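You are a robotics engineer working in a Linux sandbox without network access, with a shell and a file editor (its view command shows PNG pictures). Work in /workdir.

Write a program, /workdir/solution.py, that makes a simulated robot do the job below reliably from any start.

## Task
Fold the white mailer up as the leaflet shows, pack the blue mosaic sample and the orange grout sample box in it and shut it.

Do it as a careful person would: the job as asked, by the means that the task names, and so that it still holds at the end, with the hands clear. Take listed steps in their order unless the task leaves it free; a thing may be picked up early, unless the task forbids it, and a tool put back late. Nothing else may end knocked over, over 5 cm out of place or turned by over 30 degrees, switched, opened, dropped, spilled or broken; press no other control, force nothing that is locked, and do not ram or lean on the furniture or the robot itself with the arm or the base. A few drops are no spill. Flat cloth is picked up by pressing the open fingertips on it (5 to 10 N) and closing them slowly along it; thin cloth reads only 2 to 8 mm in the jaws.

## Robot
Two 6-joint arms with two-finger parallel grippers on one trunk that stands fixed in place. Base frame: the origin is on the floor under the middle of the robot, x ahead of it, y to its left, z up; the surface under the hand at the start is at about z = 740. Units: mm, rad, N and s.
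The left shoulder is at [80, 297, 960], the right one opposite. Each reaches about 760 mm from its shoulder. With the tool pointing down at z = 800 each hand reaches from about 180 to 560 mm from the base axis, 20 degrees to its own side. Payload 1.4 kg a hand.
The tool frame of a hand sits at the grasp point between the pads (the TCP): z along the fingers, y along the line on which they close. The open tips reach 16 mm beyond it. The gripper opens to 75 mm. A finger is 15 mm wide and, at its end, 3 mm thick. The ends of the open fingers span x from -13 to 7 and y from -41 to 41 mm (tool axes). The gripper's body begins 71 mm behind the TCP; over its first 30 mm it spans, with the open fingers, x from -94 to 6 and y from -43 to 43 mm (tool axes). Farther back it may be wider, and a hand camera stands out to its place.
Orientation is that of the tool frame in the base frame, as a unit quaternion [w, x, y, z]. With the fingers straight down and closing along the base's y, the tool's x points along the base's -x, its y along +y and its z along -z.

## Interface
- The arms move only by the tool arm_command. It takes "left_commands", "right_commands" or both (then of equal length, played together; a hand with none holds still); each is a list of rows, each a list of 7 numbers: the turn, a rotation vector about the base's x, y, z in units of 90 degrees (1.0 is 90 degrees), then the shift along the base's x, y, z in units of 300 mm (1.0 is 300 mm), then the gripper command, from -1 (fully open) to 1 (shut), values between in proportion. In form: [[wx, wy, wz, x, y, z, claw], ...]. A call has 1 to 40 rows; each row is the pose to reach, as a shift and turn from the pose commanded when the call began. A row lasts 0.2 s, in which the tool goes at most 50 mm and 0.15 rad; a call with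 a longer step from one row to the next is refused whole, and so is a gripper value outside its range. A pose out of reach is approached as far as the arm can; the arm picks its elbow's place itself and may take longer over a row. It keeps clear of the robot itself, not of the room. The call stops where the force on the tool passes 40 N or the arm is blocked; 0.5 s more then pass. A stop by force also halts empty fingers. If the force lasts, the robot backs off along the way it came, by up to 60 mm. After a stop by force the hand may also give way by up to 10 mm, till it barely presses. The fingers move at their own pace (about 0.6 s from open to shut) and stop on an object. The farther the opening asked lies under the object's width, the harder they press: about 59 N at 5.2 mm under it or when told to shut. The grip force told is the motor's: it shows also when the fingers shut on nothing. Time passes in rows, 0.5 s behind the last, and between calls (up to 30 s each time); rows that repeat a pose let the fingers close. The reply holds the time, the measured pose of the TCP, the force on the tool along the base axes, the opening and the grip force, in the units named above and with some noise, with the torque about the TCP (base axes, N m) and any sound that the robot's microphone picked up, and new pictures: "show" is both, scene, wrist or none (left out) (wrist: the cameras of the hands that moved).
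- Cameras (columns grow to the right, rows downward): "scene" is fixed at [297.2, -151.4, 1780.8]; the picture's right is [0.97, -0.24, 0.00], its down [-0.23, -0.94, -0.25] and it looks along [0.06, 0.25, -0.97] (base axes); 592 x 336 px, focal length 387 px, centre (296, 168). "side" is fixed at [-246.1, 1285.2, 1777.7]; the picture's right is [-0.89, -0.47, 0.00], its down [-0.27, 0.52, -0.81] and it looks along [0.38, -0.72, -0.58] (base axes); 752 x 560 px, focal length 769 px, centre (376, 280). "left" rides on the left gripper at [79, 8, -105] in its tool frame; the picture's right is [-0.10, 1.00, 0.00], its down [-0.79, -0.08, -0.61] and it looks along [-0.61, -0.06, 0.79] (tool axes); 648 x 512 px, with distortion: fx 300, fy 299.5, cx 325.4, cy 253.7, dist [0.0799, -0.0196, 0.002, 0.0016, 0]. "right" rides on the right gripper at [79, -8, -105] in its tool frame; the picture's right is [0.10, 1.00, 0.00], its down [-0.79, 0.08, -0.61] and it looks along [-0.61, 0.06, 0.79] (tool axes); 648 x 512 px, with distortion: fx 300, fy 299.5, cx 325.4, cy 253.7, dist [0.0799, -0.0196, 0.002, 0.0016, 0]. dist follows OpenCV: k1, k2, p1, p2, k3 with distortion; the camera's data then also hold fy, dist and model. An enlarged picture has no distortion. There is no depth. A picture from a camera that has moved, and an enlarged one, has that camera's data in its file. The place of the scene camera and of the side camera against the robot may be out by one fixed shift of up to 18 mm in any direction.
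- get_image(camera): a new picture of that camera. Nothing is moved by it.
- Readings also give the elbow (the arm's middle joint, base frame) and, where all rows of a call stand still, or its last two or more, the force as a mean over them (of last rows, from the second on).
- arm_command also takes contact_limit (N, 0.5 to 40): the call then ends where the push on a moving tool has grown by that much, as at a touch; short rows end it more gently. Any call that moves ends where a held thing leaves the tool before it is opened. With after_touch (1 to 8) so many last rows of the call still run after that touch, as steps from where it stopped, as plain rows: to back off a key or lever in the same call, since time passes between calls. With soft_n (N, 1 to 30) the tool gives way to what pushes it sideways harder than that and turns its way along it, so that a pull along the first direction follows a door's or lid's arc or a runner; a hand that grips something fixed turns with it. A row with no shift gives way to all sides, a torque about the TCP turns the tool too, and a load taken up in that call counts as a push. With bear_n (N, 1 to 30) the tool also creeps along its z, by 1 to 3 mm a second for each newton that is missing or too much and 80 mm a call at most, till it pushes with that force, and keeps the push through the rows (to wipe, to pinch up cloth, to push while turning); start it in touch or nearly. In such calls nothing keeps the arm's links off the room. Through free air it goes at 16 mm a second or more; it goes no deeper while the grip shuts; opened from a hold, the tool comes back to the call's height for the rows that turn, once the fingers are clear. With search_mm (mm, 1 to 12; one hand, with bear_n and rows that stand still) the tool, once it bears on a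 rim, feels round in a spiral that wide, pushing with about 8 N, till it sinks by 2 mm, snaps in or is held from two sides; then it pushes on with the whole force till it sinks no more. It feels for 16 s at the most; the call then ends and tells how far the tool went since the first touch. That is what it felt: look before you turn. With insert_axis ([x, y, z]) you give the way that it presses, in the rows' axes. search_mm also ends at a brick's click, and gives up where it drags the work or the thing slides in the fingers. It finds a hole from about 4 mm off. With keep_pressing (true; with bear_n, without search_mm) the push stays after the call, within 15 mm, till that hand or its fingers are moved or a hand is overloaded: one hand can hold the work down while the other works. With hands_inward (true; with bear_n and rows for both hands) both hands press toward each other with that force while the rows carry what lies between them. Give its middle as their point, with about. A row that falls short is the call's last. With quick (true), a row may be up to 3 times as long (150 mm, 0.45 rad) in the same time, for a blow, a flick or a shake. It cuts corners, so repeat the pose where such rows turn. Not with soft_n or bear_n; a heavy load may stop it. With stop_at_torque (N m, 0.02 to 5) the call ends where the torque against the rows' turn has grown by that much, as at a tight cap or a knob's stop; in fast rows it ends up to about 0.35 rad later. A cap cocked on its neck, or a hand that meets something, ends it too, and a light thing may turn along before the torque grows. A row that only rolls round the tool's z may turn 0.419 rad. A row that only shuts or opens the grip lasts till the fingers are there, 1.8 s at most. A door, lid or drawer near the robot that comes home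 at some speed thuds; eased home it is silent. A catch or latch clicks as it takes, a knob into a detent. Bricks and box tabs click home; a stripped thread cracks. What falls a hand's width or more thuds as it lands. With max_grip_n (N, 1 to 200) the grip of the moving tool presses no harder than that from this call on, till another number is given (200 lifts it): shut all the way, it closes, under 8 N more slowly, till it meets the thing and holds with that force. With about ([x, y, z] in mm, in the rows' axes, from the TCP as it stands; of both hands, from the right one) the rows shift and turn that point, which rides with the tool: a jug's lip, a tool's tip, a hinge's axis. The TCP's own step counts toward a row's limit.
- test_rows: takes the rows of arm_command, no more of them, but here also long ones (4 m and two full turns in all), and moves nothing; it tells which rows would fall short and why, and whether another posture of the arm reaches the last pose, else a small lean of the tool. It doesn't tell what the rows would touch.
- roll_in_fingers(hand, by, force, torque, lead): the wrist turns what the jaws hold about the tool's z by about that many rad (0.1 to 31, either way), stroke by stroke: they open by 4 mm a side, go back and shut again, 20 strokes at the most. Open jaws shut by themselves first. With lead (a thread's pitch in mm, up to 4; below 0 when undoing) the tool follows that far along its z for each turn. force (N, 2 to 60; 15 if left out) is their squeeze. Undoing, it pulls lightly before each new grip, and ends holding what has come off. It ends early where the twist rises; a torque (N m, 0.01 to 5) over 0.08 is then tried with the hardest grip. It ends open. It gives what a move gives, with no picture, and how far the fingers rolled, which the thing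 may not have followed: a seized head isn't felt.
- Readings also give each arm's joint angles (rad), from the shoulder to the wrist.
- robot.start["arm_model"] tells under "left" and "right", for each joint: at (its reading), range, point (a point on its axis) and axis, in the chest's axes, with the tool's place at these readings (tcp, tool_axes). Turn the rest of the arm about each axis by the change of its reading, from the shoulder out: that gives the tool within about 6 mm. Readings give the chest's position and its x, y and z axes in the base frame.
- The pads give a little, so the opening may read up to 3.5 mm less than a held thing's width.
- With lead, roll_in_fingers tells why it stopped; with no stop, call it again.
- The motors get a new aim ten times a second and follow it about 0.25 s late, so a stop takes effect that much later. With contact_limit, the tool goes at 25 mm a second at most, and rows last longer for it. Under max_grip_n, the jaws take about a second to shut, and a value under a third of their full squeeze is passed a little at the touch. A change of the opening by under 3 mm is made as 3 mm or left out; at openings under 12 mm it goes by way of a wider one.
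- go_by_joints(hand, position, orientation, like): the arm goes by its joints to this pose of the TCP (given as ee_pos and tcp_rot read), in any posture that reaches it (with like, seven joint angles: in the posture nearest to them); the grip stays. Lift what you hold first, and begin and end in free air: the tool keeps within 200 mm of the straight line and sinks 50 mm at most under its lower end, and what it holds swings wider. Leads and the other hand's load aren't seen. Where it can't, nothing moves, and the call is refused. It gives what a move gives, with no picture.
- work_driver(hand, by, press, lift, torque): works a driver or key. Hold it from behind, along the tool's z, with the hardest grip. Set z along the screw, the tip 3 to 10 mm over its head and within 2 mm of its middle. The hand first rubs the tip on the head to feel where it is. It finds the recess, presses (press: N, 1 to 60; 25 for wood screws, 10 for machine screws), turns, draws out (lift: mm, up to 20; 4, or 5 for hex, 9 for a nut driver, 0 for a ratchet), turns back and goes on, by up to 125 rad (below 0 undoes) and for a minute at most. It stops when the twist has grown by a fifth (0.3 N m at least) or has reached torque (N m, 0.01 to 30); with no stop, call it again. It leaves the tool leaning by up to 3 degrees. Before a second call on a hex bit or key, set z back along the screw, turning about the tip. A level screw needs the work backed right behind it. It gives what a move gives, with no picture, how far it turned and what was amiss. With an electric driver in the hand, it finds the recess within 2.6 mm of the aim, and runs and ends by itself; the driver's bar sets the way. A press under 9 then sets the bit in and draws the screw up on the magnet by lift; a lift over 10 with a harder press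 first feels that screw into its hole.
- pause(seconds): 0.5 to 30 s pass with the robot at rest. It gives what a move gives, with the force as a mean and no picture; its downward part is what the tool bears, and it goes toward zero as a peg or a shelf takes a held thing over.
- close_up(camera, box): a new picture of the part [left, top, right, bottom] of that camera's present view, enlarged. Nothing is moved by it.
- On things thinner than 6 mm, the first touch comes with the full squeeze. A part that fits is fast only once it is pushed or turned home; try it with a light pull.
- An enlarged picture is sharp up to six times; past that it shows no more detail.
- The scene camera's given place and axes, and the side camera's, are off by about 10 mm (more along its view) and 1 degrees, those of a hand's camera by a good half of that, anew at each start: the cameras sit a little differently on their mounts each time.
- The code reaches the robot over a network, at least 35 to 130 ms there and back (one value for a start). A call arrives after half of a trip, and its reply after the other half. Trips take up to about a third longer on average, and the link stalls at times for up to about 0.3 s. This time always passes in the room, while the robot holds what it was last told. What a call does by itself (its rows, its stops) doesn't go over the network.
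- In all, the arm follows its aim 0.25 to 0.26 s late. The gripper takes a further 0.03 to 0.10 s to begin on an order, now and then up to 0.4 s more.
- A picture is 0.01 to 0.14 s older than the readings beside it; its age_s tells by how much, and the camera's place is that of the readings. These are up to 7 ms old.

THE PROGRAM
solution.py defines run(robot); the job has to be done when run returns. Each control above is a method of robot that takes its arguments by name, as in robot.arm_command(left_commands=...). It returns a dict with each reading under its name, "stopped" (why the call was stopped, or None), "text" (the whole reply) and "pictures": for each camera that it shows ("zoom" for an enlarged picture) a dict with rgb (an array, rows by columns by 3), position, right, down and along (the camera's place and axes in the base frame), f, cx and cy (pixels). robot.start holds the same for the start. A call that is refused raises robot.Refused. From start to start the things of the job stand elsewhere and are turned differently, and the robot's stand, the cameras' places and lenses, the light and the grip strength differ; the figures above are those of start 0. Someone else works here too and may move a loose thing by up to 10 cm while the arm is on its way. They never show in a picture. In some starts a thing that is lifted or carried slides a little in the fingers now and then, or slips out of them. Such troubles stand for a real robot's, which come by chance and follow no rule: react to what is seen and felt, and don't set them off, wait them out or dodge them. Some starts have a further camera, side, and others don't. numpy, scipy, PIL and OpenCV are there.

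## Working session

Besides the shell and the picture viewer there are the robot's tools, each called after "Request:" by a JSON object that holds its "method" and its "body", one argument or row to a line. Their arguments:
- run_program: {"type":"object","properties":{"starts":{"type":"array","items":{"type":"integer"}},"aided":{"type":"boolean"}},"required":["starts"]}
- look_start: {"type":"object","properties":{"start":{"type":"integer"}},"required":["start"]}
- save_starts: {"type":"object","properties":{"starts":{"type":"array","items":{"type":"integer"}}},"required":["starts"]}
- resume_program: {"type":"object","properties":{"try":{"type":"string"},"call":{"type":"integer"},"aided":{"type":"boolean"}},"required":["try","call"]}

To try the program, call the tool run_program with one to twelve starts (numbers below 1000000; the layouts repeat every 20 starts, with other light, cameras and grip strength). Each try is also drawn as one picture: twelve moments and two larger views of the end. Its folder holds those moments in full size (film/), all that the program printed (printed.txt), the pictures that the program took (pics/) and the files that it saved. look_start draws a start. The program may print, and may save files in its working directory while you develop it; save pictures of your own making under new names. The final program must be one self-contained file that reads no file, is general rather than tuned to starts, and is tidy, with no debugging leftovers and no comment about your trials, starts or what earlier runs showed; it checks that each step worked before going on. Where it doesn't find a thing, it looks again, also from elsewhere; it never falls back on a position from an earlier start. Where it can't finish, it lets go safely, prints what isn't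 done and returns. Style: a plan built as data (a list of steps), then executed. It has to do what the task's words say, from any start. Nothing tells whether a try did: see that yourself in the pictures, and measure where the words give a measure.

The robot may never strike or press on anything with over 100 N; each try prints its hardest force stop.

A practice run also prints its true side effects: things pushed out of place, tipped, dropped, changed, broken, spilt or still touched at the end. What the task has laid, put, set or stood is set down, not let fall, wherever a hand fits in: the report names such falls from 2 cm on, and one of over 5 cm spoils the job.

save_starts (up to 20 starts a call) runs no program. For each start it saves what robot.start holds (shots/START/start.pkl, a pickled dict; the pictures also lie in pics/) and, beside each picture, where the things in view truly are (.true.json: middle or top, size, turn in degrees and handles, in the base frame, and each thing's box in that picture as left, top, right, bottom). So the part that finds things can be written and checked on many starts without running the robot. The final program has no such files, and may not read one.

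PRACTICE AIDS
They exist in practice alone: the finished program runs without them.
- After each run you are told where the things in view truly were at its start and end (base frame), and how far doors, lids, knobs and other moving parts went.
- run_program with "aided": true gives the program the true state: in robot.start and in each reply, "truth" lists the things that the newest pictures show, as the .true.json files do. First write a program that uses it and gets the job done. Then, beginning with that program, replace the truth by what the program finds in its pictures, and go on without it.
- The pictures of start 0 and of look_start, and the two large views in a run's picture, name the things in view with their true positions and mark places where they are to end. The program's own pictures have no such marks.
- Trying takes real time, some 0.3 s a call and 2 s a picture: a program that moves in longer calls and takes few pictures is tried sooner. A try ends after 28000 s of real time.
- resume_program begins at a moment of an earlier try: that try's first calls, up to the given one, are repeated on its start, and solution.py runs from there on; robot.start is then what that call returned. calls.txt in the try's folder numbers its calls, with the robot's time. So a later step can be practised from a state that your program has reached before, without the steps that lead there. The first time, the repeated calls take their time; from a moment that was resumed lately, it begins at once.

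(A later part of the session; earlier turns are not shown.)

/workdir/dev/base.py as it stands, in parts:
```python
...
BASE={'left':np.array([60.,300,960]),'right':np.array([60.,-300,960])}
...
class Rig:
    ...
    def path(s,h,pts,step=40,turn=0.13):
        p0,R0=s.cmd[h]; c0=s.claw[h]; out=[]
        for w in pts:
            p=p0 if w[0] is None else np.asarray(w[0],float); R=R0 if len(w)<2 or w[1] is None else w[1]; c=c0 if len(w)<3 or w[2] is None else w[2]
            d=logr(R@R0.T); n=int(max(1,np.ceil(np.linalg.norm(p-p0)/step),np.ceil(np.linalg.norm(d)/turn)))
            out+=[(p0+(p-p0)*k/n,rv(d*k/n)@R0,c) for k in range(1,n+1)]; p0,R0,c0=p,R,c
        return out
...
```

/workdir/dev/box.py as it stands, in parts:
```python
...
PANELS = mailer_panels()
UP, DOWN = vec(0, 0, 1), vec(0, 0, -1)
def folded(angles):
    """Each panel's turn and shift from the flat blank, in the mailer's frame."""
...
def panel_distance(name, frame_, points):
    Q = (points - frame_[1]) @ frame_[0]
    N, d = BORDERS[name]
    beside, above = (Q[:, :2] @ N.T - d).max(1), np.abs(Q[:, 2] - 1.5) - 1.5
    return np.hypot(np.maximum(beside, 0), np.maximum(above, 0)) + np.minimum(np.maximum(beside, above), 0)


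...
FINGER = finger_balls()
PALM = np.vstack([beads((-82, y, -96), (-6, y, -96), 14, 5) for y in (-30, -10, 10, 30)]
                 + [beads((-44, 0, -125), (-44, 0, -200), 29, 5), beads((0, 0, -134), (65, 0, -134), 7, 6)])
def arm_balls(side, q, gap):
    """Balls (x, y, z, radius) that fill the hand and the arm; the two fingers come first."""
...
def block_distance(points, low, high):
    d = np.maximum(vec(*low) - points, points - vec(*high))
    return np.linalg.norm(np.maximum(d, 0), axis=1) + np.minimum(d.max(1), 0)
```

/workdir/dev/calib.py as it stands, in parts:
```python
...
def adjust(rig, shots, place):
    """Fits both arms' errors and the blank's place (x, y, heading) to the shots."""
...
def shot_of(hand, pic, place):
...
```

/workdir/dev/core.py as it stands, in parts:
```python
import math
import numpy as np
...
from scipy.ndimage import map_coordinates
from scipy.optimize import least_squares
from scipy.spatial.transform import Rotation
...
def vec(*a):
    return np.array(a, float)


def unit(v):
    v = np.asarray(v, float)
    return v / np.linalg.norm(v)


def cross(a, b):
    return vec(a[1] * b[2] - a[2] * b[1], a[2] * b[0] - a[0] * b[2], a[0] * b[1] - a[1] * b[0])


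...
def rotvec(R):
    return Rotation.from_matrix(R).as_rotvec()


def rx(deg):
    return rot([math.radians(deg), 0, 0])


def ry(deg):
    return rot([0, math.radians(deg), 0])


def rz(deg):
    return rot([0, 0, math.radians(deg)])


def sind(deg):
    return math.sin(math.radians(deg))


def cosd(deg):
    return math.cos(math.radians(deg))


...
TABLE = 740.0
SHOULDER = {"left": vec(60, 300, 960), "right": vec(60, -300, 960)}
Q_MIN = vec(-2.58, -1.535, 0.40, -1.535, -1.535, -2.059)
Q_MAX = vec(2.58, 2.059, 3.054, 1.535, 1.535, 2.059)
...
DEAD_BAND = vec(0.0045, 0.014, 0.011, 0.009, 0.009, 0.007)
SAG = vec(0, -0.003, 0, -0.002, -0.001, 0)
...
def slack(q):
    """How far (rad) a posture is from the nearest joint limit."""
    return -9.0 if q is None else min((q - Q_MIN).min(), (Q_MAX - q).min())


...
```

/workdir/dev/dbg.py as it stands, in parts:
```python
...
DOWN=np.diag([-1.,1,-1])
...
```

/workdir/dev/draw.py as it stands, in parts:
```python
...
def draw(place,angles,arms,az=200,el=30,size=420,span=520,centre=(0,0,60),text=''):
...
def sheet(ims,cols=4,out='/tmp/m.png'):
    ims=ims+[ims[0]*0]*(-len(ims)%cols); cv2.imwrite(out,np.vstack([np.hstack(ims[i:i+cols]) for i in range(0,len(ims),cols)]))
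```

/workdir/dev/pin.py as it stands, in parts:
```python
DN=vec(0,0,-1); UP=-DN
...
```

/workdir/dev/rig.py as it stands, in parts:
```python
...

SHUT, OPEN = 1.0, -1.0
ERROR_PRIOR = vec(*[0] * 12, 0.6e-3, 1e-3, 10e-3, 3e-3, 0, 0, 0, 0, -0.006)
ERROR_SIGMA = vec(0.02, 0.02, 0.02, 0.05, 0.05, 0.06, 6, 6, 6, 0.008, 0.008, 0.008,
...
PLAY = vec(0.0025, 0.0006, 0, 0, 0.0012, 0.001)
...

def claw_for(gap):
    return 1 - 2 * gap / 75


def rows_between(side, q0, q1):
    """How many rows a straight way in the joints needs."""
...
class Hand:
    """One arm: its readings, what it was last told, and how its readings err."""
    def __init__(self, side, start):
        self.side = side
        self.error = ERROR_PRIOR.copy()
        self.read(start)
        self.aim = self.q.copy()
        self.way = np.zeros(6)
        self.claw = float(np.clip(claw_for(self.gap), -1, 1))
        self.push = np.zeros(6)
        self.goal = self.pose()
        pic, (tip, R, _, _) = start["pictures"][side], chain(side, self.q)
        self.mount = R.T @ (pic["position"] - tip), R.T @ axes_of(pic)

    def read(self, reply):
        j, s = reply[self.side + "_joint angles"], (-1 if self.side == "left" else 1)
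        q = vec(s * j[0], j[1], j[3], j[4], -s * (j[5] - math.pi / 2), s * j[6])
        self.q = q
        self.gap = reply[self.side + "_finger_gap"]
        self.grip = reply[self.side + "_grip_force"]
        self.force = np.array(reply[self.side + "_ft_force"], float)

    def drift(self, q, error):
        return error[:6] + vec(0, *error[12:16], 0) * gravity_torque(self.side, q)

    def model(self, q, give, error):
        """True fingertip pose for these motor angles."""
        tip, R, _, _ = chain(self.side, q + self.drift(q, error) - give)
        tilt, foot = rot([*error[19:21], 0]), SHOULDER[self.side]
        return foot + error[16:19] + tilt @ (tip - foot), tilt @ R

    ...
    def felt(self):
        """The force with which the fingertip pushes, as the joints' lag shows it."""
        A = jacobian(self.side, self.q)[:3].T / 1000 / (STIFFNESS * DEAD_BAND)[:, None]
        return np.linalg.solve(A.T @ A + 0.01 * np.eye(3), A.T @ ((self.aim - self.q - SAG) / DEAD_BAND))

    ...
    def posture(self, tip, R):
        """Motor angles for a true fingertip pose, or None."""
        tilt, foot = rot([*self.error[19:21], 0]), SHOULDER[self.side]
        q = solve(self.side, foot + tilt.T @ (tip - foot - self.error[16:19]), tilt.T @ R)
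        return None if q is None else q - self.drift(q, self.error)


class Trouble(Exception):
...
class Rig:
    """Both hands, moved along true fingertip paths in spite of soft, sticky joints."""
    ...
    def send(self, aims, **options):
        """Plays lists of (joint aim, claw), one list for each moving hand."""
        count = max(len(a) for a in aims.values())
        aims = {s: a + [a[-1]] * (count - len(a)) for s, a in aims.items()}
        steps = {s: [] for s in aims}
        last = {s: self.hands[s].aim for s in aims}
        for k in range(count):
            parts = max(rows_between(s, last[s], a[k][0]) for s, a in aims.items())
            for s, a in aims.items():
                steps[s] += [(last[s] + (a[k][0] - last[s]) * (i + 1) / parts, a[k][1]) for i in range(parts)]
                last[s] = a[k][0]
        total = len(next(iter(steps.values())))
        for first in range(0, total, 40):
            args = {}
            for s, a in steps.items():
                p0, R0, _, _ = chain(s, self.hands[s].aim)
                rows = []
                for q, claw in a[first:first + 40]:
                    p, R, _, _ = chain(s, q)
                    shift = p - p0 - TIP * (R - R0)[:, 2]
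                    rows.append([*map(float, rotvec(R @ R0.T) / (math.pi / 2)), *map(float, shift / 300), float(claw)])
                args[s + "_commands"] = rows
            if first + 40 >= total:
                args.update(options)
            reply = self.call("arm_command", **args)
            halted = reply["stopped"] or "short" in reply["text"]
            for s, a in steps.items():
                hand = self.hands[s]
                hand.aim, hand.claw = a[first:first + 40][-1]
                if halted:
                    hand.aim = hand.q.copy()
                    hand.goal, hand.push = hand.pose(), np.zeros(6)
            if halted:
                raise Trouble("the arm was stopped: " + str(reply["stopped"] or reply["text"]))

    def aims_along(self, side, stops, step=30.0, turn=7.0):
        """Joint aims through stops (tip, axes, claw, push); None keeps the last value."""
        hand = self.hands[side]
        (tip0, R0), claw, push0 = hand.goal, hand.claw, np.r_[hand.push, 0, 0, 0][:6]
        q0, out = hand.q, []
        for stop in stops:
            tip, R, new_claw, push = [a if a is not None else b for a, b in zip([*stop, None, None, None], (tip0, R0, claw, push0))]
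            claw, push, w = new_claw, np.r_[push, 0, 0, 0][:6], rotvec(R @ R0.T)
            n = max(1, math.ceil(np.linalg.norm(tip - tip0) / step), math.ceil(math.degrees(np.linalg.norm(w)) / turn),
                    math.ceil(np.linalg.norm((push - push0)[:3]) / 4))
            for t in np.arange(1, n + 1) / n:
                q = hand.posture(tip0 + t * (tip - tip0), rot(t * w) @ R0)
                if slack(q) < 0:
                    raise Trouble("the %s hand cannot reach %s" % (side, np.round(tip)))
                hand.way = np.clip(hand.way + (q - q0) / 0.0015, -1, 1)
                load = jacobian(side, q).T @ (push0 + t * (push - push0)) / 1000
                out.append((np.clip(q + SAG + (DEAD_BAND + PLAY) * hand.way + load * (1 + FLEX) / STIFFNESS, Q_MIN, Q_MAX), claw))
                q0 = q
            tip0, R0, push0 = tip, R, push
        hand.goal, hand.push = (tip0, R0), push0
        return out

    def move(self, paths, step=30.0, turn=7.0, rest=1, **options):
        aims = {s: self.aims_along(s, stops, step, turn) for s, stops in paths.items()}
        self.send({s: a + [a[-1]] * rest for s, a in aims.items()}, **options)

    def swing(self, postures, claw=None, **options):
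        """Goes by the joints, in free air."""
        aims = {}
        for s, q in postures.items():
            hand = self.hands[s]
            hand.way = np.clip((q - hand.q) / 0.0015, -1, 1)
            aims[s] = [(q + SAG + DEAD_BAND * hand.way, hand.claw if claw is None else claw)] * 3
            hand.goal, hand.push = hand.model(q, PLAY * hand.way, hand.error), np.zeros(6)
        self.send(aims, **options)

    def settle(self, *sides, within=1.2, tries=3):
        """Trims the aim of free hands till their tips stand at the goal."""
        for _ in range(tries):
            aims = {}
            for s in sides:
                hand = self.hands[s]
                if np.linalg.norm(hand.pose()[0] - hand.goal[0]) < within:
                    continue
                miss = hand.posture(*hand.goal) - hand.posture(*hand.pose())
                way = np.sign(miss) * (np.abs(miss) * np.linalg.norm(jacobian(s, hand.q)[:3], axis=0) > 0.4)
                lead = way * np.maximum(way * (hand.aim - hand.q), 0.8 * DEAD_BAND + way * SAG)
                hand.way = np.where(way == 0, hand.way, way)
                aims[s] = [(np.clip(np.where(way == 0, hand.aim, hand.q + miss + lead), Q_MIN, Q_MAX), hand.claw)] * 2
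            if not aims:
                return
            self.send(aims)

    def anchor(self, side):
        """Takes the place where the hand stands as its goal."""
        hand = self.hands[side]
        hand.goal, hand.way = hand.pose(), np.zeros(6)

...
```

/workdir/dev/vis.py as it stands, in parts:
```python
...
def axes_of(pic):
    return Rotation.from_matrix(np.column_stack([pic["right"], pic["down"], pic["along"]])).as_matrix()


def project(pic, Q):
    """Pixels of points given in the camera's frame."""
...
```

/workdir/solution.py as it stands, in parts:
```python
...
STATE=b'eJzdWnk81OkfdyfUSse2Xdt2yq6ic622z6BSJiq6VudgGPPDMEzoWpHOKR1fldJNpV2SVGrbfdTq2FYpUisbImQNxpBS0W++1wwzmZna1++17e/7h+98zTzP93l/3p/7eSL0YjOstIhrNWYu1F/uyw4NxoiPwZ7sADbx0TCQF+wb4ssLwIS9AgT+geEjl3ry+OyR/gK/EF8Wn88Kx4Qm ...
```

```bash
cd /workdir/dev
mkdir -p old; cp *.py mk.sh old/; mv an[0-9]*.py e[0-9]*.py base.py kin.py vis0.py pin.py dbg.py dry.py lg.py mk.sh cal.pkl old/ 2>/dev/null
python3 - <<'E'
s=open('rig.py').read()
s=s.replace("SHUT, OPEN = 1.0, -1.0\n","WIDE = 75.0\n")
s=s.replace('''def claw_for(gap):
    return 1 - 2 * gap / 75


''','')
s=s.replace("        self.claw = float(np.clip(claw_for(self.gap), -1, 1))\n","        self.jaws = min(self.gap, WIDE)\n")
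s=s.replace("(joint aim, claw)","(joint aim, jaws)")
s=s.replace("for q, claw in a[first:first + 40]:","for q, jaws in a[first:first + 40]:")
s=s.replace("float(claw)])","float(np.clip(1 - 2 * jaws / WIDE, -1, 1))])")
s=s.replace("hand.aim, hand.claw = ","hand.aim, hand.jaws = ")
s=s.replace("(tip, axes, claw, push)","(tip, axes, jaws, push)")
s=s.replace("(tip0, R0), claw, push0 = hand.goal, hand.claw, np.r_[hand.push, 0, 0, 0][:6]","(tip0, R0), jaws, push0 = hand.goal, hand.jaws, hand.push")
s=s.replace("tip, R, new_claw, push = [a if a is not None else b for a, b in zip([*stop, None, None, None], (tip0, R0, claw, push0))]\n            claw, push, w = new_claw, np.r_[push, 0, 0, 0][:6], rotvec(R @ R0.T)",
"tip, R, jaws, push = [b if a is None else a for a, b in zip([*stop, None, None, None], (tip0, R0, jaws, push0))]\n            push, w = np.r_[push, 0, 0, 0, 0, 0][:6], rotvec(R @ R0.T)")
s=s.replace("Q_MAX), claw))","Q_MAX), jaws))").replace("Q_MAX), hand.claw)]","Q_MAX), hand.jaws)]")
a=s.index("    def swing("); b=s.index("    def settle(")
s=s[:a]+'''    def swing(self, side, postures, jaws=None, **options):
        """Goes by the joints through these postures, in free air."""
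        hand, aims = self.hands[side], []
        for q0, q in zip([hand.q, *postures], postures):
            hand.way = np.clip((q - q0) / 0.0015, -1, 1)
            aims.append((q + SAG + DEAD_BAND * hand.way, hand.jaws if jaws is None else jaws))
        hand.goal, hand.push = hand.model(postures[-1], PLAY * hand.way, hand.error), np.zeros(6)
        self.send({side: aims + aims[-1:]}, **options)

'''+s[b:]
open('rig.py','w').write(s)
E
grep -n claw rig.py
cat >> box.py <<'E'


class Mailer:
    """Where the mailer lies (x, y, heading) and how far each crease is folded."""

    def __init__(self, place, angles=()):
        self.place, self.angles = np.array(place, float), dict(angles)

    def but(self, angles=(), place=None):
        return Mailer(self.place if place is None else place, {**self.angles, **dict(angles)})

    def way(self, *v):
        return rz(self.place[2]) @ vec(*v)

    def at(self, *p):
        return vec(*self.place[:2], TABLE) + self.way(*p)

    def frames(self):
        B = rz(self.place[2])
        return {name: (B @ R, self.at(*t)) for name, (R, t) in folded(self.angles).items()}


class Crease:
    """Places and tool axes round a panel's crease; angles count from the panel lying flat."""

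    def __init__(self, mailer, name):
        parent, point, way, _ = PANELS[name]
        R, t = mailer.frames()[parent]
        self.origin, self.out, self.up = R @ vec(*point, 1.5) + t, R @ vec(*way, 0), R[:, 2]
        self.along = R @ vec(abs(way[1]), abs(way[0]), 0)

    def ray(self, angle):
        return self.out * cosd(angle) + self.up * sind(angle)

    def at(self, along, radius, angle=0, above=0):
        return self.origin + along * self.along + radius * self.ray(angle) + above * self.ray(angle + 90)

    def axes(self, roll, lean, flip):
        """Jaws across the crease: square to a panel at the angle roll, leaning along the crease."""
        y, z = flip * self.ray(roll), -cosd(lean) * self.ray(roll + 90) - sind(lean) * self.along
        return np.column_stack([cross(y, z), y, z])

    def locate(self, point):
        d = point - self.origin
        return d @ self.along, d @ self.out, d @ self.up
E
cat > job.py <<'E'


# ---------------------------------------------------------------- moving among the things

OTHER = {"left": "right", "right": "left"}
SIGN = {"left": 1, "right": -1, "back": 1, "front": -1}
PARK = {"left": vec(0.9, -0.1, 1.5, 1.3, 0, 0), "right": vec(-0.9, -0.1, 1.5, 1.3, 0, 0)}
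DEPTH = np.r_[-FINGER[:, 2], -FINGER[:, 2], np.full(len(PALM) + 18, 200.0)]
NO_PUSH = np.zeros(6)


def wrench(*loads):
    """The push of forces that act at offsets from the middle of the fingertips."""
    return np.r_[sum(f for _, f in loads), sum(cross(r, f) for r, f in loads)]


class Bench(Rig):
    """The robot with what it knows of the things on the table."""

    def __init__(self, robot):
        super().__init__(robot)
        self.mailer, self.leaflet, self.board = None, 2000.0, None
        self.dice = np.random.default_rng(0)

    def balls(self, side, q=None, jaws=None):
        hand = self.hands[side]
        q = hand.q if q is None else q
        return arm_balls(side, q + hand.drift(q, hand.error), hand.gap if jaws is None else jaws)

    def rooms(self, side, q, jaws, frames, other, touching=()):
        """The room that each ball of an arm has to each thing."""
        balls = self.balls(side, q, jaws)
        P, r = balls[:, :3], balls[:, 3]
        rooms = {"table": P[:, 2] - TABLE - r,
                 "trunk": block_distance(P, (-100, -450, 795), (160, 450, 860)) - r - 15,
                 "leaflet": (self.leaflet - P[:, 0]) * 0.8 + (P[:, 2] - TABLE) * 0.6 - r}
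        if self.board is not None:
            rooms["samples"] = block_distance(P, self.board - (100, 100, 50), self.board + (100, 100, 0)) - r
        if other is not None:
            rooms["other arm"] = (cdist(P, other[:, :3]) - other[:, 3]).min(1) - r - 15
        for name, frame_ in frames.items():
            rooms[name] = panel_distance(name, frame_, P) - r + 1000 * (DEPTH < 200) * (name in touching)
        return rooms

    def margin(self, side, tip, R, jaws, mailer, touching=(), other=None):
        """How safely a hand can work in this pose, in mm; parts near the fingertips need less room."""
        q = self.hands[side].posture(tip, R)
        if slack(q) < 0:
            return -100 + 100 * max(slack(q), -1), "reach"
        scale, deep = np.clip(80 / DEPTH, 1, 4), DEPTH > 12
        rooms = self.rooms(side, q, jaws, mailer.frames(), other, touching)
        bend = math.pi + math.atan2(60, 245) - q[2], q[2] - 0.6
        return min((100 * min(slack(q), *bend), "reach"), *(((room * scale)[deep].min(), name) for name, room in rooms.items()))

    def choose(self, side, options, poses, touching=(), enough=18):
        """The first option whose poses (tip, axes, jaws, mailer) leave enough room, else the roomiest."""
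        best, other = (-1e9, None, None), self.balls(OTHER[side])
        for option in options:
            worst = (1e9, None)
            for pose in poses(*option):
                worst = min(worst, self.margin(side, *pose, touching, other))
                if worst[0] <= best[0]:
                    break
            if worst[0] > best[0]:
                best = (*worst, option)
            if best[0] >= enough:
                break
        if best[0] < -6:
            raise Trouble("the %s hand has no room to work (%s)" % (side, best[1]))
        self.chosen = best
        return best[2]

    def route(self, side, goal, jaws):
        """Postures that lead to the goal through free air."""
        hand, frames, other = self.hands[side], self.mailer.frames(), self.balls(OTHER[side])
        reach = vec(450, 450, 400, 260, 190, 110)

        def room(q):
            return min(r.min() for r in self.rooms(side, q, jaws, frames, other).values())

        def length(a, b):
            return np.linalg.norm((b - a) * reach)

        ends = [(q, room(q) - 2) for q in (hand.q, goal)]

        def free(a, b, wanted):
            t, total = 0.0, length(a, b) + 1e-6
            while t < 1:
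                q = a + t * (b - a)
                spare = room(q) - min(wanted, *(r + 0.03 * length(q, end) for end, r in ends))
                if spare < 0:
                    return False
                t += max(8, 0.8 * spare) / total
            return True

        for wanted in (28, 18, 10):
            if free(hand.q, goal, wanted):
                return [goal]
            shares, spreads = self.dice.uniform(-0.1, 1.1, (260, 1)), self.dice.uniform(0.1, 0.7, (260, 1))
            vias = hand.q + shares * (goal - hand.q) + spreads * (self.dice.normal(size=(260, 6)) * 0.6 + (0, -0.4, -0.5, 0, 0, 0))
            vias = sorted(np.clip(vias, Q_MIN + 0.15, Q_MAX - 0.15), key=lambda q: length(hand.q, q) + length(q, goal))
            firsts, lasts = [], []
            for q in (q for q in vias if q[2] > 0.7 and room(q) > wanted):
                first, last = free(hand.q, q, wanted), free(q, goal, wanted)
                if first and last:
                    return [q, goal]
                for way in [[q, b] for b in lasts[:6] if first] + [[a, q] for a in firsts[:6] if last]:
                    if free(*way, wanted):
                        return way + [goal]
                firsts, lasts = firsts + [q] * first, lasts + [q] * last
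        raise Trouble("the %s hand finds no free way" % side)

    def fly(self, side, tip, R, jaws, **options):
        q = self.hands[side].posture(tip, R)
        if slack(q) < 0:
            raise Trouble("the %s hand cannot reach %s" % (side, np.round(tip)))
        self.swing(side, self.route(side, q, max(jaws, self.hands[side].gap)), jaws, **options)
        self.hands[side].goal = tip, R

    def park(self, side):
        if np.abs(self.hands[side].q - PARK[side]).max() > 0.1:
            self.swing(side, self.route(side, PARK[side], self.hands[side].gap))

    def go(self, side, *stops, **options):
        self.move({side: stops}, **options)

    def wait(self, seconds):
        self.call("pause", seconds=seconds)

    def let_go(self, side, jaws, back):
        """Opens the jaws where they stand and draws the hand back by that vector."""
        self.anchor(side)
        self.go(side, (None, None, jaws, NO_PUSH), rest=2)
        self.go(side, (self.hands[side].goal[0] + back,), step=20, rest=0)
E
sed -i 's/^from scipy.optimize import least_squares/from scipy.spatial.distance import cdist/' core.py
cat > folds.py <<'E'


# ---------------------------------------------------------------- folding

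FLIPS = (1, -1)
CARD = 3.0


def jaw(crease, roll, inner, gap):
    """The middle of the fingertips when the one on the crease's inner side stands at inner."""
    return inner + crease.ray(roll) * gap / 2


def pinch_ear(bench, wall):
    """Lifts the wall's left ear off the table: one fingertip pins the card, the other bears on the ear's edge."""
    side, name, along, slant, top = "left", "left %s ear" % wall, 90 * SIGN[wall], -2.5, 34
    hand, crease = bench.hands[side], Crease(bench.mailer, name)
    lean, flip = bench.choose(side, product((0, -10, 10, -20, 20), FLIPS), lambda lean, flip: [
        (jaw(crease, a, crease.at(along, -3, 0, 3), 66), crease.axes(a, lean, flip), 66, bench.mailer) for a in (slant, top)], PANELS)

    def stop(inner, roll, gap, jaws=None, pin=0.0, rest=0.0, pull=0.0):
        half = crease.ray(roll) * gap / 2
        return inner + half, crease.axes(roll, lean, flip), jaws, wrench((-half, pin * DOWN), (half, rest * DOWN - pull * crease.out))

    def inner():
        return hand.pose()[0] - crease.ray(slant) * hand.gap / 2

    bench.fly(side, *stop(crease.at(along, -3, 0, 45), slant, 66)[:2], 66)
    bench.go(side, stop(crease.at(along, -3, 0, 9), slant, 66))
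    bench.settle(side, within=0.8)
    if not bench.touch(side, DOWN, 15, 4):
        raise Trouble("the blank was not felt")
    bench.go(side, stop(inner(), slant, 66, None, 22, 3))
    while hand.grip < 2 and hand.jaws > 55:
        bench.go(side, (None, None, hand.jaws - 3.2), rest=3)
    bench.go(side, (None, None, None, stop(inner(), slant, 62, None, 24, 2, 6)[3]))
    if hand.grip < 10:
        bench.go(side, (None, None, hand.jaws - 3.2), rest=3)
    bench.note("squeeze", side)
    pivot = inner()
    bench.go(side, *[stop(pivot, a, hand.gap, None, 22, -0.5, 6) for a in range(1, top + 1, 3)], turn=1.6)
    bench.note("rolled", side)
    bench.wait(3)
    bench.let_go(side, WIDE, 40 * crease.ray(top + 60))
    bench.look({name: 17})
    if bench.mailer.angles[name] < 9:
        raise Trouble("the ear did not come up")


def raise_wall(bench, wall, top, place):
    """Takes the raised ear by its edges and turns the wall up with it; on the way the blank slides to place."""
    side, along, slant, start = "left", 127, -3.0, bench.mailer
    hand, far = bench.hands[side], max(0, place[0] - start.place[0]) * (wall == "back")
    carry = 22 + far / 7
    share = [(slant, 0), (12, 0), (22, 0.3 if far > 40 else 0), (carry + 1, 1), (top, 1)]
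    course = [(a, np.interp(a, *zip(*share))) for a in np.arange(slant, 22, 4)]
    course += [(np.interp(t, [s for _, s in share[2:4]], [22, carry + 1]), t) for t in np.linspace(share[2][1], 1, 8)]
    course += [(a, 1) for a in np.linspace(carry + 1, top, 8)[1:]]

    def stage(roll, t):
        mailer = start.but({wall: roll - slant}, start.place + t * (place - start.place))
        return Crease(mailer, wall), mailer

    def poses(lean, flip):
        for roll, t in course[::-4]:
            crease, mailer = stage(roll, t)
            yield crease.at(along, 33, roll - slant, 2), crease.axes(roll, lean, flip), 66, mailer

    lean, flip = bench.choose(side, product((0, 10, -10, 20, -20), FLIPS), poses, (wall, "left %s ear" % wall, "left outer", "left wing"))
    crease = Crease(start, wall)
    R = crease.axes(slant, lean, flip)
    bench.fly(side, crease.at(along, 32, 0, 55), R, 70)
    bench.go(side, (crease.at(along, 32, 0, 9), R))
    bench.settle(side)
    if not bench.touch(side, DOWN, 15, 4):
        raise Trouble("the blank was not felt")
    height = crease.locate(hand.pose()[0])[2]
    bench.go(side, (crease.at(along, 32.5, 0, height), R, 0, 3 * DOWN), rest=3, max_grip_n=50)
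    bench.note("edge grip", side)
    if not 51 < hand.gap < 58:
        raise Trouble("the ear is not between the fingers")
    _, radius, height = crease.locate(hand.pose()[0])
    stops = []
    for roll, t in course[1:]:
        crease, _ = stage(roll, t)
        stops.append((crease.at(along, radius, roll - slant, height), crease.axes(roll, lean, flip), None,
                      wrench((-30 * crease.ray(roll), (1.5 + 4 * max(0, roll - carry) / 40) * DOWN))))
    bench.go(side, *stops, step=8, turn=3)
    bench.note("raised", side)
    bench.mailer = stage(top, 1)[1]
    bench.wait(7)
    bench.let_go(side, WIDE, 50 * unit(crease.ray(top + 90) + 0.3 * UP))
    bench.look({wall: 0.56 * (top - slant)}, moved=12)
    if bench.mailer.angles[wall] < 0.4 * top:
        raise Trouble("the %s wall did not come up" % wall)
E
cat > dev2.py <<'E'


import pickle, base64, zlib, builtins, traceback
np.set_printoptions(precision=1,suppress=True,linewidth=190)
def print(*a,**k):
    with open('out.txt','a') as f: builtins.print(*a,file=f)
KEYS={'front wall':'front','back wall':'back','lid':'lid','tuck flap':'flap','lid flap':'flap','flap':'flap'}
for _s in('left','right'): KEYS.update({_s+' front ear':_s+' front ear',_s+' back ear':_s+' back ear',_s+' outer wall':_s+' outer',_s+' wall top':_s+' top',_s+' inner wall':_s+' inner',_s+' lid wing':_s+' wing'})
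def short(angles): return ' '.join(''.join(w[0] for w in k.split()).upper()+('l' if k=='flap' else '')+'=%.0f'%v for k,v in sorted(angles.items()) if abs(v)>2)
class Dev(BASE if 'BASE' in globals() else Bench):
    n=0; pics=False
    def call(s,name,**a):
        r=Rig.call(s,name,**a); s.n+=1
        if name=='arm_command':
            odd=[l for l in r['text'].split('\n') if l and not l.startswith(('left_','right_','t:','chest','left joints','right joints','stops so far'))]
            if odd: print('TEXT',s.n,odd)
        return r
    def choose(s,side,*a,**k):
        o=Bench.choose(s,side,*a,**k); print('   choose',side,'%.0f'%s.chosen[0],s.chosen[1:]); return o
    def note(s,tag,side):
        x=s.hands[side]; p,R=x.pose(); B=rz(s.mailer.place[2])
        print(s.n,'  ',tag,side[0],'tip',B.T@(p-s.mailer.at(0,0,0)),'err',B.T@(p-x.goal[0]),'rot',np.degrees(B.T@rotvec(R@x.goal[1].T)),'F',B.T@x.felt(),'gap',x.gap,'grip',x.grip)
    def zoom(s,cam,P,mm):
        c=s.views[cam]; Q=(P-c['position'])@axes_of(c); u,v=project(c,Q); H,W=c['shape'][:2]; b=min(H/2,c['f']*mm/Q[2]/2); a=b*W/H
        u=np.clip(u,a,W-a); v=np.clip(v,b,H-b)
        return s.call('close_up',camera=cam,box=[int(u-a),int(v-b),int(u+a),int(v+b)])
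    def truth(s,tag='',cams=None,mm=430):
        T={}; s.shots={}
        for cam in cams or ['side' if 'side' in s.views else 'scene']:
            r=s.zoom(cam,s.mailer.at(30,0,70),mm); T.update({t['name']:t for t in r.get('truth',[])}); s.shots[cam]=r['pictures'].get('zoom')
        ang={KEYS.get(n[13:],n):t['now'] for n,t in T.items() if 'now' in t}; m=T.get('white mailer'); place=None; s.T=T
        if m:
            place=vec(*m['centre'][:2],m['yaw']+90); f=Mailer((0,0,0),{**s.mailer.angles,**ang}).frames(); A=[];Bs=[]
            for n,t in T.items():
                k=KEYS.get(n[13:]); mid={'front':(-95.4,0),'back':(95.5,0),'lid':(189,0),'outer':(0,134.5),'top':(0,169.5),'inner':(0,204)}.get(k and k.split()[-1])
                if mid and abs(ang.get(k,0))<3: A.append((f[k][0]@vec(mid[0],mid[1]*(-1 if 'right' in k else 1),1.5)+f[k][1])[:2]); Bs.append(t['centre'][:2])
            if len(A)>=2:
                A=np.array(A+[(0,0)]); Bs=np.array(Bs+[m['centre'][:2]]); a=A-A.mean(0); b=Bs-Bs.mean(0); yaw=np.degrees(np.arctan2((a[:,0]*b[:,1]-a[:,1]*b[:,0]).sum(),(a*b).sum()))
                if abs(yaw-place[2])<1: place[2]=yaw
            if not hasattr(s,'bias'): s.bias=s.mailer.place-place
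            place=place+s.bias
        print(s.n,'t=%.0f'%s.reply.get('t',0),tag,'box',place,'off',None if m is None else (place-s.mailer.place,m['centre'][2],m['tilt']),short(ang))
        return place,ang
    def look(s,expect=(),moved=4):
        s.mailer=s.mailer.but(expect)
        if 'MOCK' in globals(): return
        prior=s.mailer; place,ang=s.truth('look',list(s.views))
        s.mailer=s.mailer.but(ang,place)
        for h in s.hands: s.shots[h]=s.call('get_image',camera=h)['pictures'][h]
        pickle.dump(dict(shots=s.shots,prior=(prior.place,prior.angles),true=(s.mailer.place,s.mailer.angles),expect=dict(expect),bias=s.bias,hands={h:dict(x.__dict__) for h,x in s.hands.items()},T=s.T),open('look_%03d.pkl'%s.n,'wb'))
    def save(s,tag):
        d={k:v for k,v in s.__dict__.items() if k not in('robot','reply','hands','shots','T','dice','mailer')}; d['hands']={h:dict(x.__dict__) for h,x in s.hands.items()}; d['mailer']=(s.mailer.place,s.mailer.angles)
        pickle.dump(d,open('state_%s.pkl'%tag,'wb')); print('SAVED',tag,'call',s.n)
def dev(robot):
    if 'STATE' in globals():
        g=Dev.__new__(Dev); d=pickle.loads(zlib.decompress(base64.b64decode(STATE))); g.__dict__.update(d); g.robot=robot; g.reply=robot.start; g.dice=np.random.default_rng(0); g.mailer=Mailer(*d['mailer'])
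        for h,v in d['hands'].items():
            x=Hand.__new__(Hand); x.__dict__.update(v); g.hands[h]=x
        return g
    g=Dev(robot)
    g.views={k:{**{a:b for a,b in v.items() if a!='rgb'},'shape':v['rgb'].shape} for k,v in g.views.items()}
    T={t['name']:t for t in robot.start['truth']}; m=T['white mailer']; place=vec(*m['centre'][:2],m['yaw']+90); g.mailer=Mailer(place)
    g.leaflet=max(g.mailer.at(309,y,0)[0] for y in(-80,80))+10
    g.board=vec(*np.mean([T[n]['centre'][:2] for n in('blue mosaic sample','orange grout sample box')],0),772)
    if 'MOCK' in globals():
        g.park('right'); return g
    rng=np.random.default_rng(1); shots={h:[] for h in SHOULDER}; DN=np.diag([-1.,1,-1])
    for h,o in (('right','left'),('left','right')):
        g.park(o); x=g.hands[h]
        while len(shots[h])<8:
            p=g.mailer.at(rng.uniform(-90,90),rng.uniform(-130,130),rng.uniform(60,120))
            R=rz(np.degrees(np.arctan2(*(p-SHOULDER[h])[1::-1])))@ry(rng.uniform(-40,25))@rx(rng.uniform(-35,35))@rz(rng.uniform(-100,100))@DN
            cam=p+R@vec(79,0,-121); al=R@vec(-0.61,0,0.79)
            if al[2]>-0.65 or g.margin(h,p,R,75,g.mailer)[0]<15: continue
            hit=rz(-g.mailer.place[2])@(cam+al*(740-cam[2])/al[2]-g.mailer.at(0,0,0))
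            if abs(hit[1])>150 or not -90<hit[0]<200: continue
            g.fly(h,p,R,75,show='wrist'); sh=shot_of(x,g.reply['pictures'][h],g.mailer.place)
            if sh: shots[h].append(sh); g.mailer.place=adjust(g,{k:v for k,v in shots.items() if v},g.mailer.place)
            else: print('no fit')
        print(h,'%.2f'%x.misfit,x.error[:6]*1e3,x.error[6:9],g.mailer.place)
    g.look(); g.save('cal')
    return g
def run(robot):
    g=dev(robot)
    try: exp(g)
    except Exception as e: print(traceback.format_exc()[-500:])
E
sed -i 's/^import math$/import math\nfrom itertools import product/' core.py
cat > mk2.sh <<'E'
#!/bin/bash
# mk2.sh exp.py [state.pkl]
cd /workdir/dev; cat core.py vis.py rig.py calib.py box.py job.py folds.py dev2.py $1 > /workdir/solution.py
if [ -n "$2" ]; then python3 -c "
import sys,base64,zlib,pickle
b=open('$2','rb').read(); print('resume at call',pickle.loads(b)['n'],file=sys.stderr); print('STATE=%r'%base64.b64encode(zlib.compress(b)))" >> /workdir/solution.py; fi
python3 -m py_compile /workdir/solution.py
E
chmod +x mk2.sh
cat > dry2.py <<'E'
# dry run of solution.py on an ideal robot. dry2.py [-v] [-d] [layout numbers]  (-d draws /tmp/m.png at each note)
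import sys,os,importlib.util,numpy as np,time,pickle,json,glob
os.makedirs('/tmp/dry',exist_ok=True); os.chdir('/tmp/dry')
sp=importlib.util.spec_from_file_location('solution','/workdir/solution.py'); S=importlib.util.module_from_spec(sp); sp.loader.exec_module(S); S.MOCK=True
exec(open('/workdir/dev/draw.py').read(),S.__dict__)
class Fake:
    start={}
    def __getattr__(s,n): return lambda **k: {'text':'','stopped':None,'pictures':{}}
class Any(float):
    __lt__=__gt__=__le__=__ge__=lambda s,o: s.ok
def send(g,aims,**o):
    g.n+=1; n=max(map(len,aims.values())); last={s:h.aim for s,h in g.hands.items()}; wp=wh=99; g.secs=getattr(g,'secs',0)+.6
    for k in range(n):
        nxt={s:(aims[s][min(k,len(aims[s])-1)][0] if s in aims else last[s]) for s in last}
        g.secs+=.2*max(S.rows_between(s,last[s],nxt[s]) for s in aims)
        m=1+int(max(np.abs(nxt[s]-last[s]).max() for s in last)/0.08)
        for t in np.arange(1,m+1)/m:
            B={s:S.arm_balls(s,last[s]+t*(nxt[s]-last[s]),g.hands[s].gap) for s in last}; a,b=B.values()
            wp=min(wp,min((S.block_distance(B[s][:,:3],(-100,-450,795),(160,450,860))-B[s][:,3]).min() for s in aims))
            wh=min(wh,(S.cdist(a[:,:3],b[:,:3])-a[:,None,3]-b[None,:,3]).min())
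        last=nxt
    if wp<15 or wh<12: S.print('!! call',g.n,'platform %.0f hands %.0f'%(wp,wh))
    for s,a in aims.items():
        h=g.hands[s]; h.aim,h.jaws=a[-1]; h.gap=max(h.jaws,0); h.q=h.posture(*h.goal); h.aim=h.q.copy(); h.grip=12
        if h.jaws<=0:
            who=[f.function for f in __import__('inspect').stack(0)]; h.gap=next((v for k,v in S.MOCKGAP.items() if k in who),0); h.grip=50
def touch(g,side,way,far,*a,**k):
    h=g.hands[side]; g.move({side:[(h.goal[0]+way*min(far,6),None)]}); return True
S.Rig.send=send; S.Rig.touch=touch
if not hasattr(S,'MOCKGAP'): S.MOCKGAP={}
S.MOCKGAP={'raise_wall':55,'hold_back':2.5,'roll_side':9,'pack':48,'shift':9,'hold_side':9,'bend':2.5,**S.MOCKGAP}
ims=[]; note=S.Dev.note
def note2(g,tag,side):
    if '-v' in sys.argv: note(g,tag,side)
    if '-d' in sys.argv: ims.append(S.draw(g.mailer.place,g.mailer.angles,{s:(h.q,h.gap) for s,h in g.hands.items()},*getattr(S,'VIEW',(150,28)),size=380,text=tag))
S.Dev.note=note2
for n in [int(a) for a in sys.argv[1:] if a[0]!='-'] or [3]:
    if os.path.exists('out.txt'): os.remove('out.txt')
    F=Fake(); F.start=pickle.load(open(f'/workdir/shots/{n}/start.pkl','rb'))
    F.start['truth']=[t for f in glob.glob(f'/workdir/shots/{n}/pics/*.true.json') for t in json.load(open(f))['things']]
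    t=time.time(); S.run(F); o=open('out.txt').read() if os.path.exists('out.txt') else ''
    if '-v' in sys.argv: print(o)
    else:
        ch=[l.split() for l in o.split('\n') if l.startswith('   choose')]
        print(n,'%.0fs'%(time.time()-t),' '.join(c[2]+(':'+''.join(c[3:5])[2:9].strip("',(") if int(c[2])<8 else '') for c in ch),[l for l in o.split('\n') if l.startswith('!!') or 'Error' in l or 'Trouble:' in l])
if ims: S.sheet(ims[-20:],5 if len(ims)>8 else 4)
E
cat > x1.py <<'E'
def exp(g):
    g.park('right')
    pinch_ear(g,'back'); g.save('a')
    raise_wall(g,'back',68,vec(max(g.mailer.place[0],390),205,0)); g.save('b')
    pinch_ear(g,'front'); g.save('c')
    raise_wall(g,'front',42,vec(390,205,0)); g.save('d')
E
./mk2.sh x1.py; python3 dry2.py $(seq 0 19)
```

```text
0 0s 38 ['solution.Trouble: the left hand has no room to work (left inner)']
1 0s 39 ['solution.Trouble: the left hand has no room to work (left inner)']
2 0s 39 ['solution.Trouble: the left hand has no room to work (left inner)']
3 0s 34 ['solution.Trouble: the left hand has no room to work (left inner)']
4 0s 39 ['solution.Trouble: the left hand has no room to work (left inner)']
5 0s 38 ['solution.Trouble: the left hand has no room to work (left inner)']
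6 0s 36 ['solution.Trouble: the left hand has no room to work (left inner)']
7 0s 40 ['solution.Trouble: the left hand has no room to work (left inner)']
8 0s 37 ['solution.Trouble: the left hand has no room to work (left inner)']
9 0s 34 ['solution.Trouble: the left hand has no room to work (left inner)']
10 1s 23 -2:table 39 19 ['solution.Trouble: the left hand cannot reach [332. 332. 809.]']
11 0s 25 ['solution.Trouble: the left hand has no room to work (left inner)']
12 0s 33 -1:table ['solution.Trouble: the left hand cannot reach [477. 332. 803.]']
13 0s 29 ['solution.Trouble: the left hand has no room to work (left inner)']
14 0s 39 ['solution.Trouble: the left hand has no room to work (left inner)']
15 0s 38 ['solution.Trouble: the left hand has no room to work (left inner)']
16 0s 33 ['solution.Trouble: the left hand has no room to work (left inner)']
17 0s 39 ['solution.Trouble: the left hand has no room to work (left inner)']
18 0s 38 ['solution.Trouble: the left hand has no room to work (left inner)']
19 0s 37 ['solution.Trouble: the left hand has no room to work (left inner)']
```

```bash
cd /workdir/dev; python3 - <<'E'
s=open('folds.py').read()
s=s.replace("yield crease.at(along, 33, roll - slant, 2), crease.axes(roll, lean, flip), 66, mailer","yield crease.at(along, 33, roll - slant, 3), crease.axes(roll, lean, flip), 56, mailer")
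s=s.replace("bench.let_go(side, WIDE, 50 * unit(crease.ray(top + 90) + 0.3 * UP))","bench.let_go(side, 64, 45 * unit(crease.ray(top + 90) + 0.15 * UP))")
open('folds.py','w').write(s)
E
sed -i "s/'back',68/'back',56/; s/'front',42/'front',38/" x1.py; ./mk2.sh x1.py; python3 dry2.py $(seq 0 19)
```

```text
0 1s 38 19 20 26 []
1 1s 39 19 20 26 []
2 1s 39 19 20 26 []
3 1s 34 19 26 26 []
4 1s 39 19 20 26 []
5 1s 38 19 20 26 []
6 1s 36 19 20 26 []
7 1s 40 19 20 26 []
8 1s 37 19 20 26 []
9 1s 34 19 20 26 []
10 1s 23 19 39 26 []
11 1s 25 19 34 26 []
12 1s 33 19 39 26 []
13 1s 29 19 20 26 []
14 1s 39 19 20 26 []
15 1s 38 19 20 26 []
16 1s 33 19 20 26 []
17 1s 39 19 20 26 []
18 1s 38 19 20 26 []
19 1s 37 19 20 26 []
```

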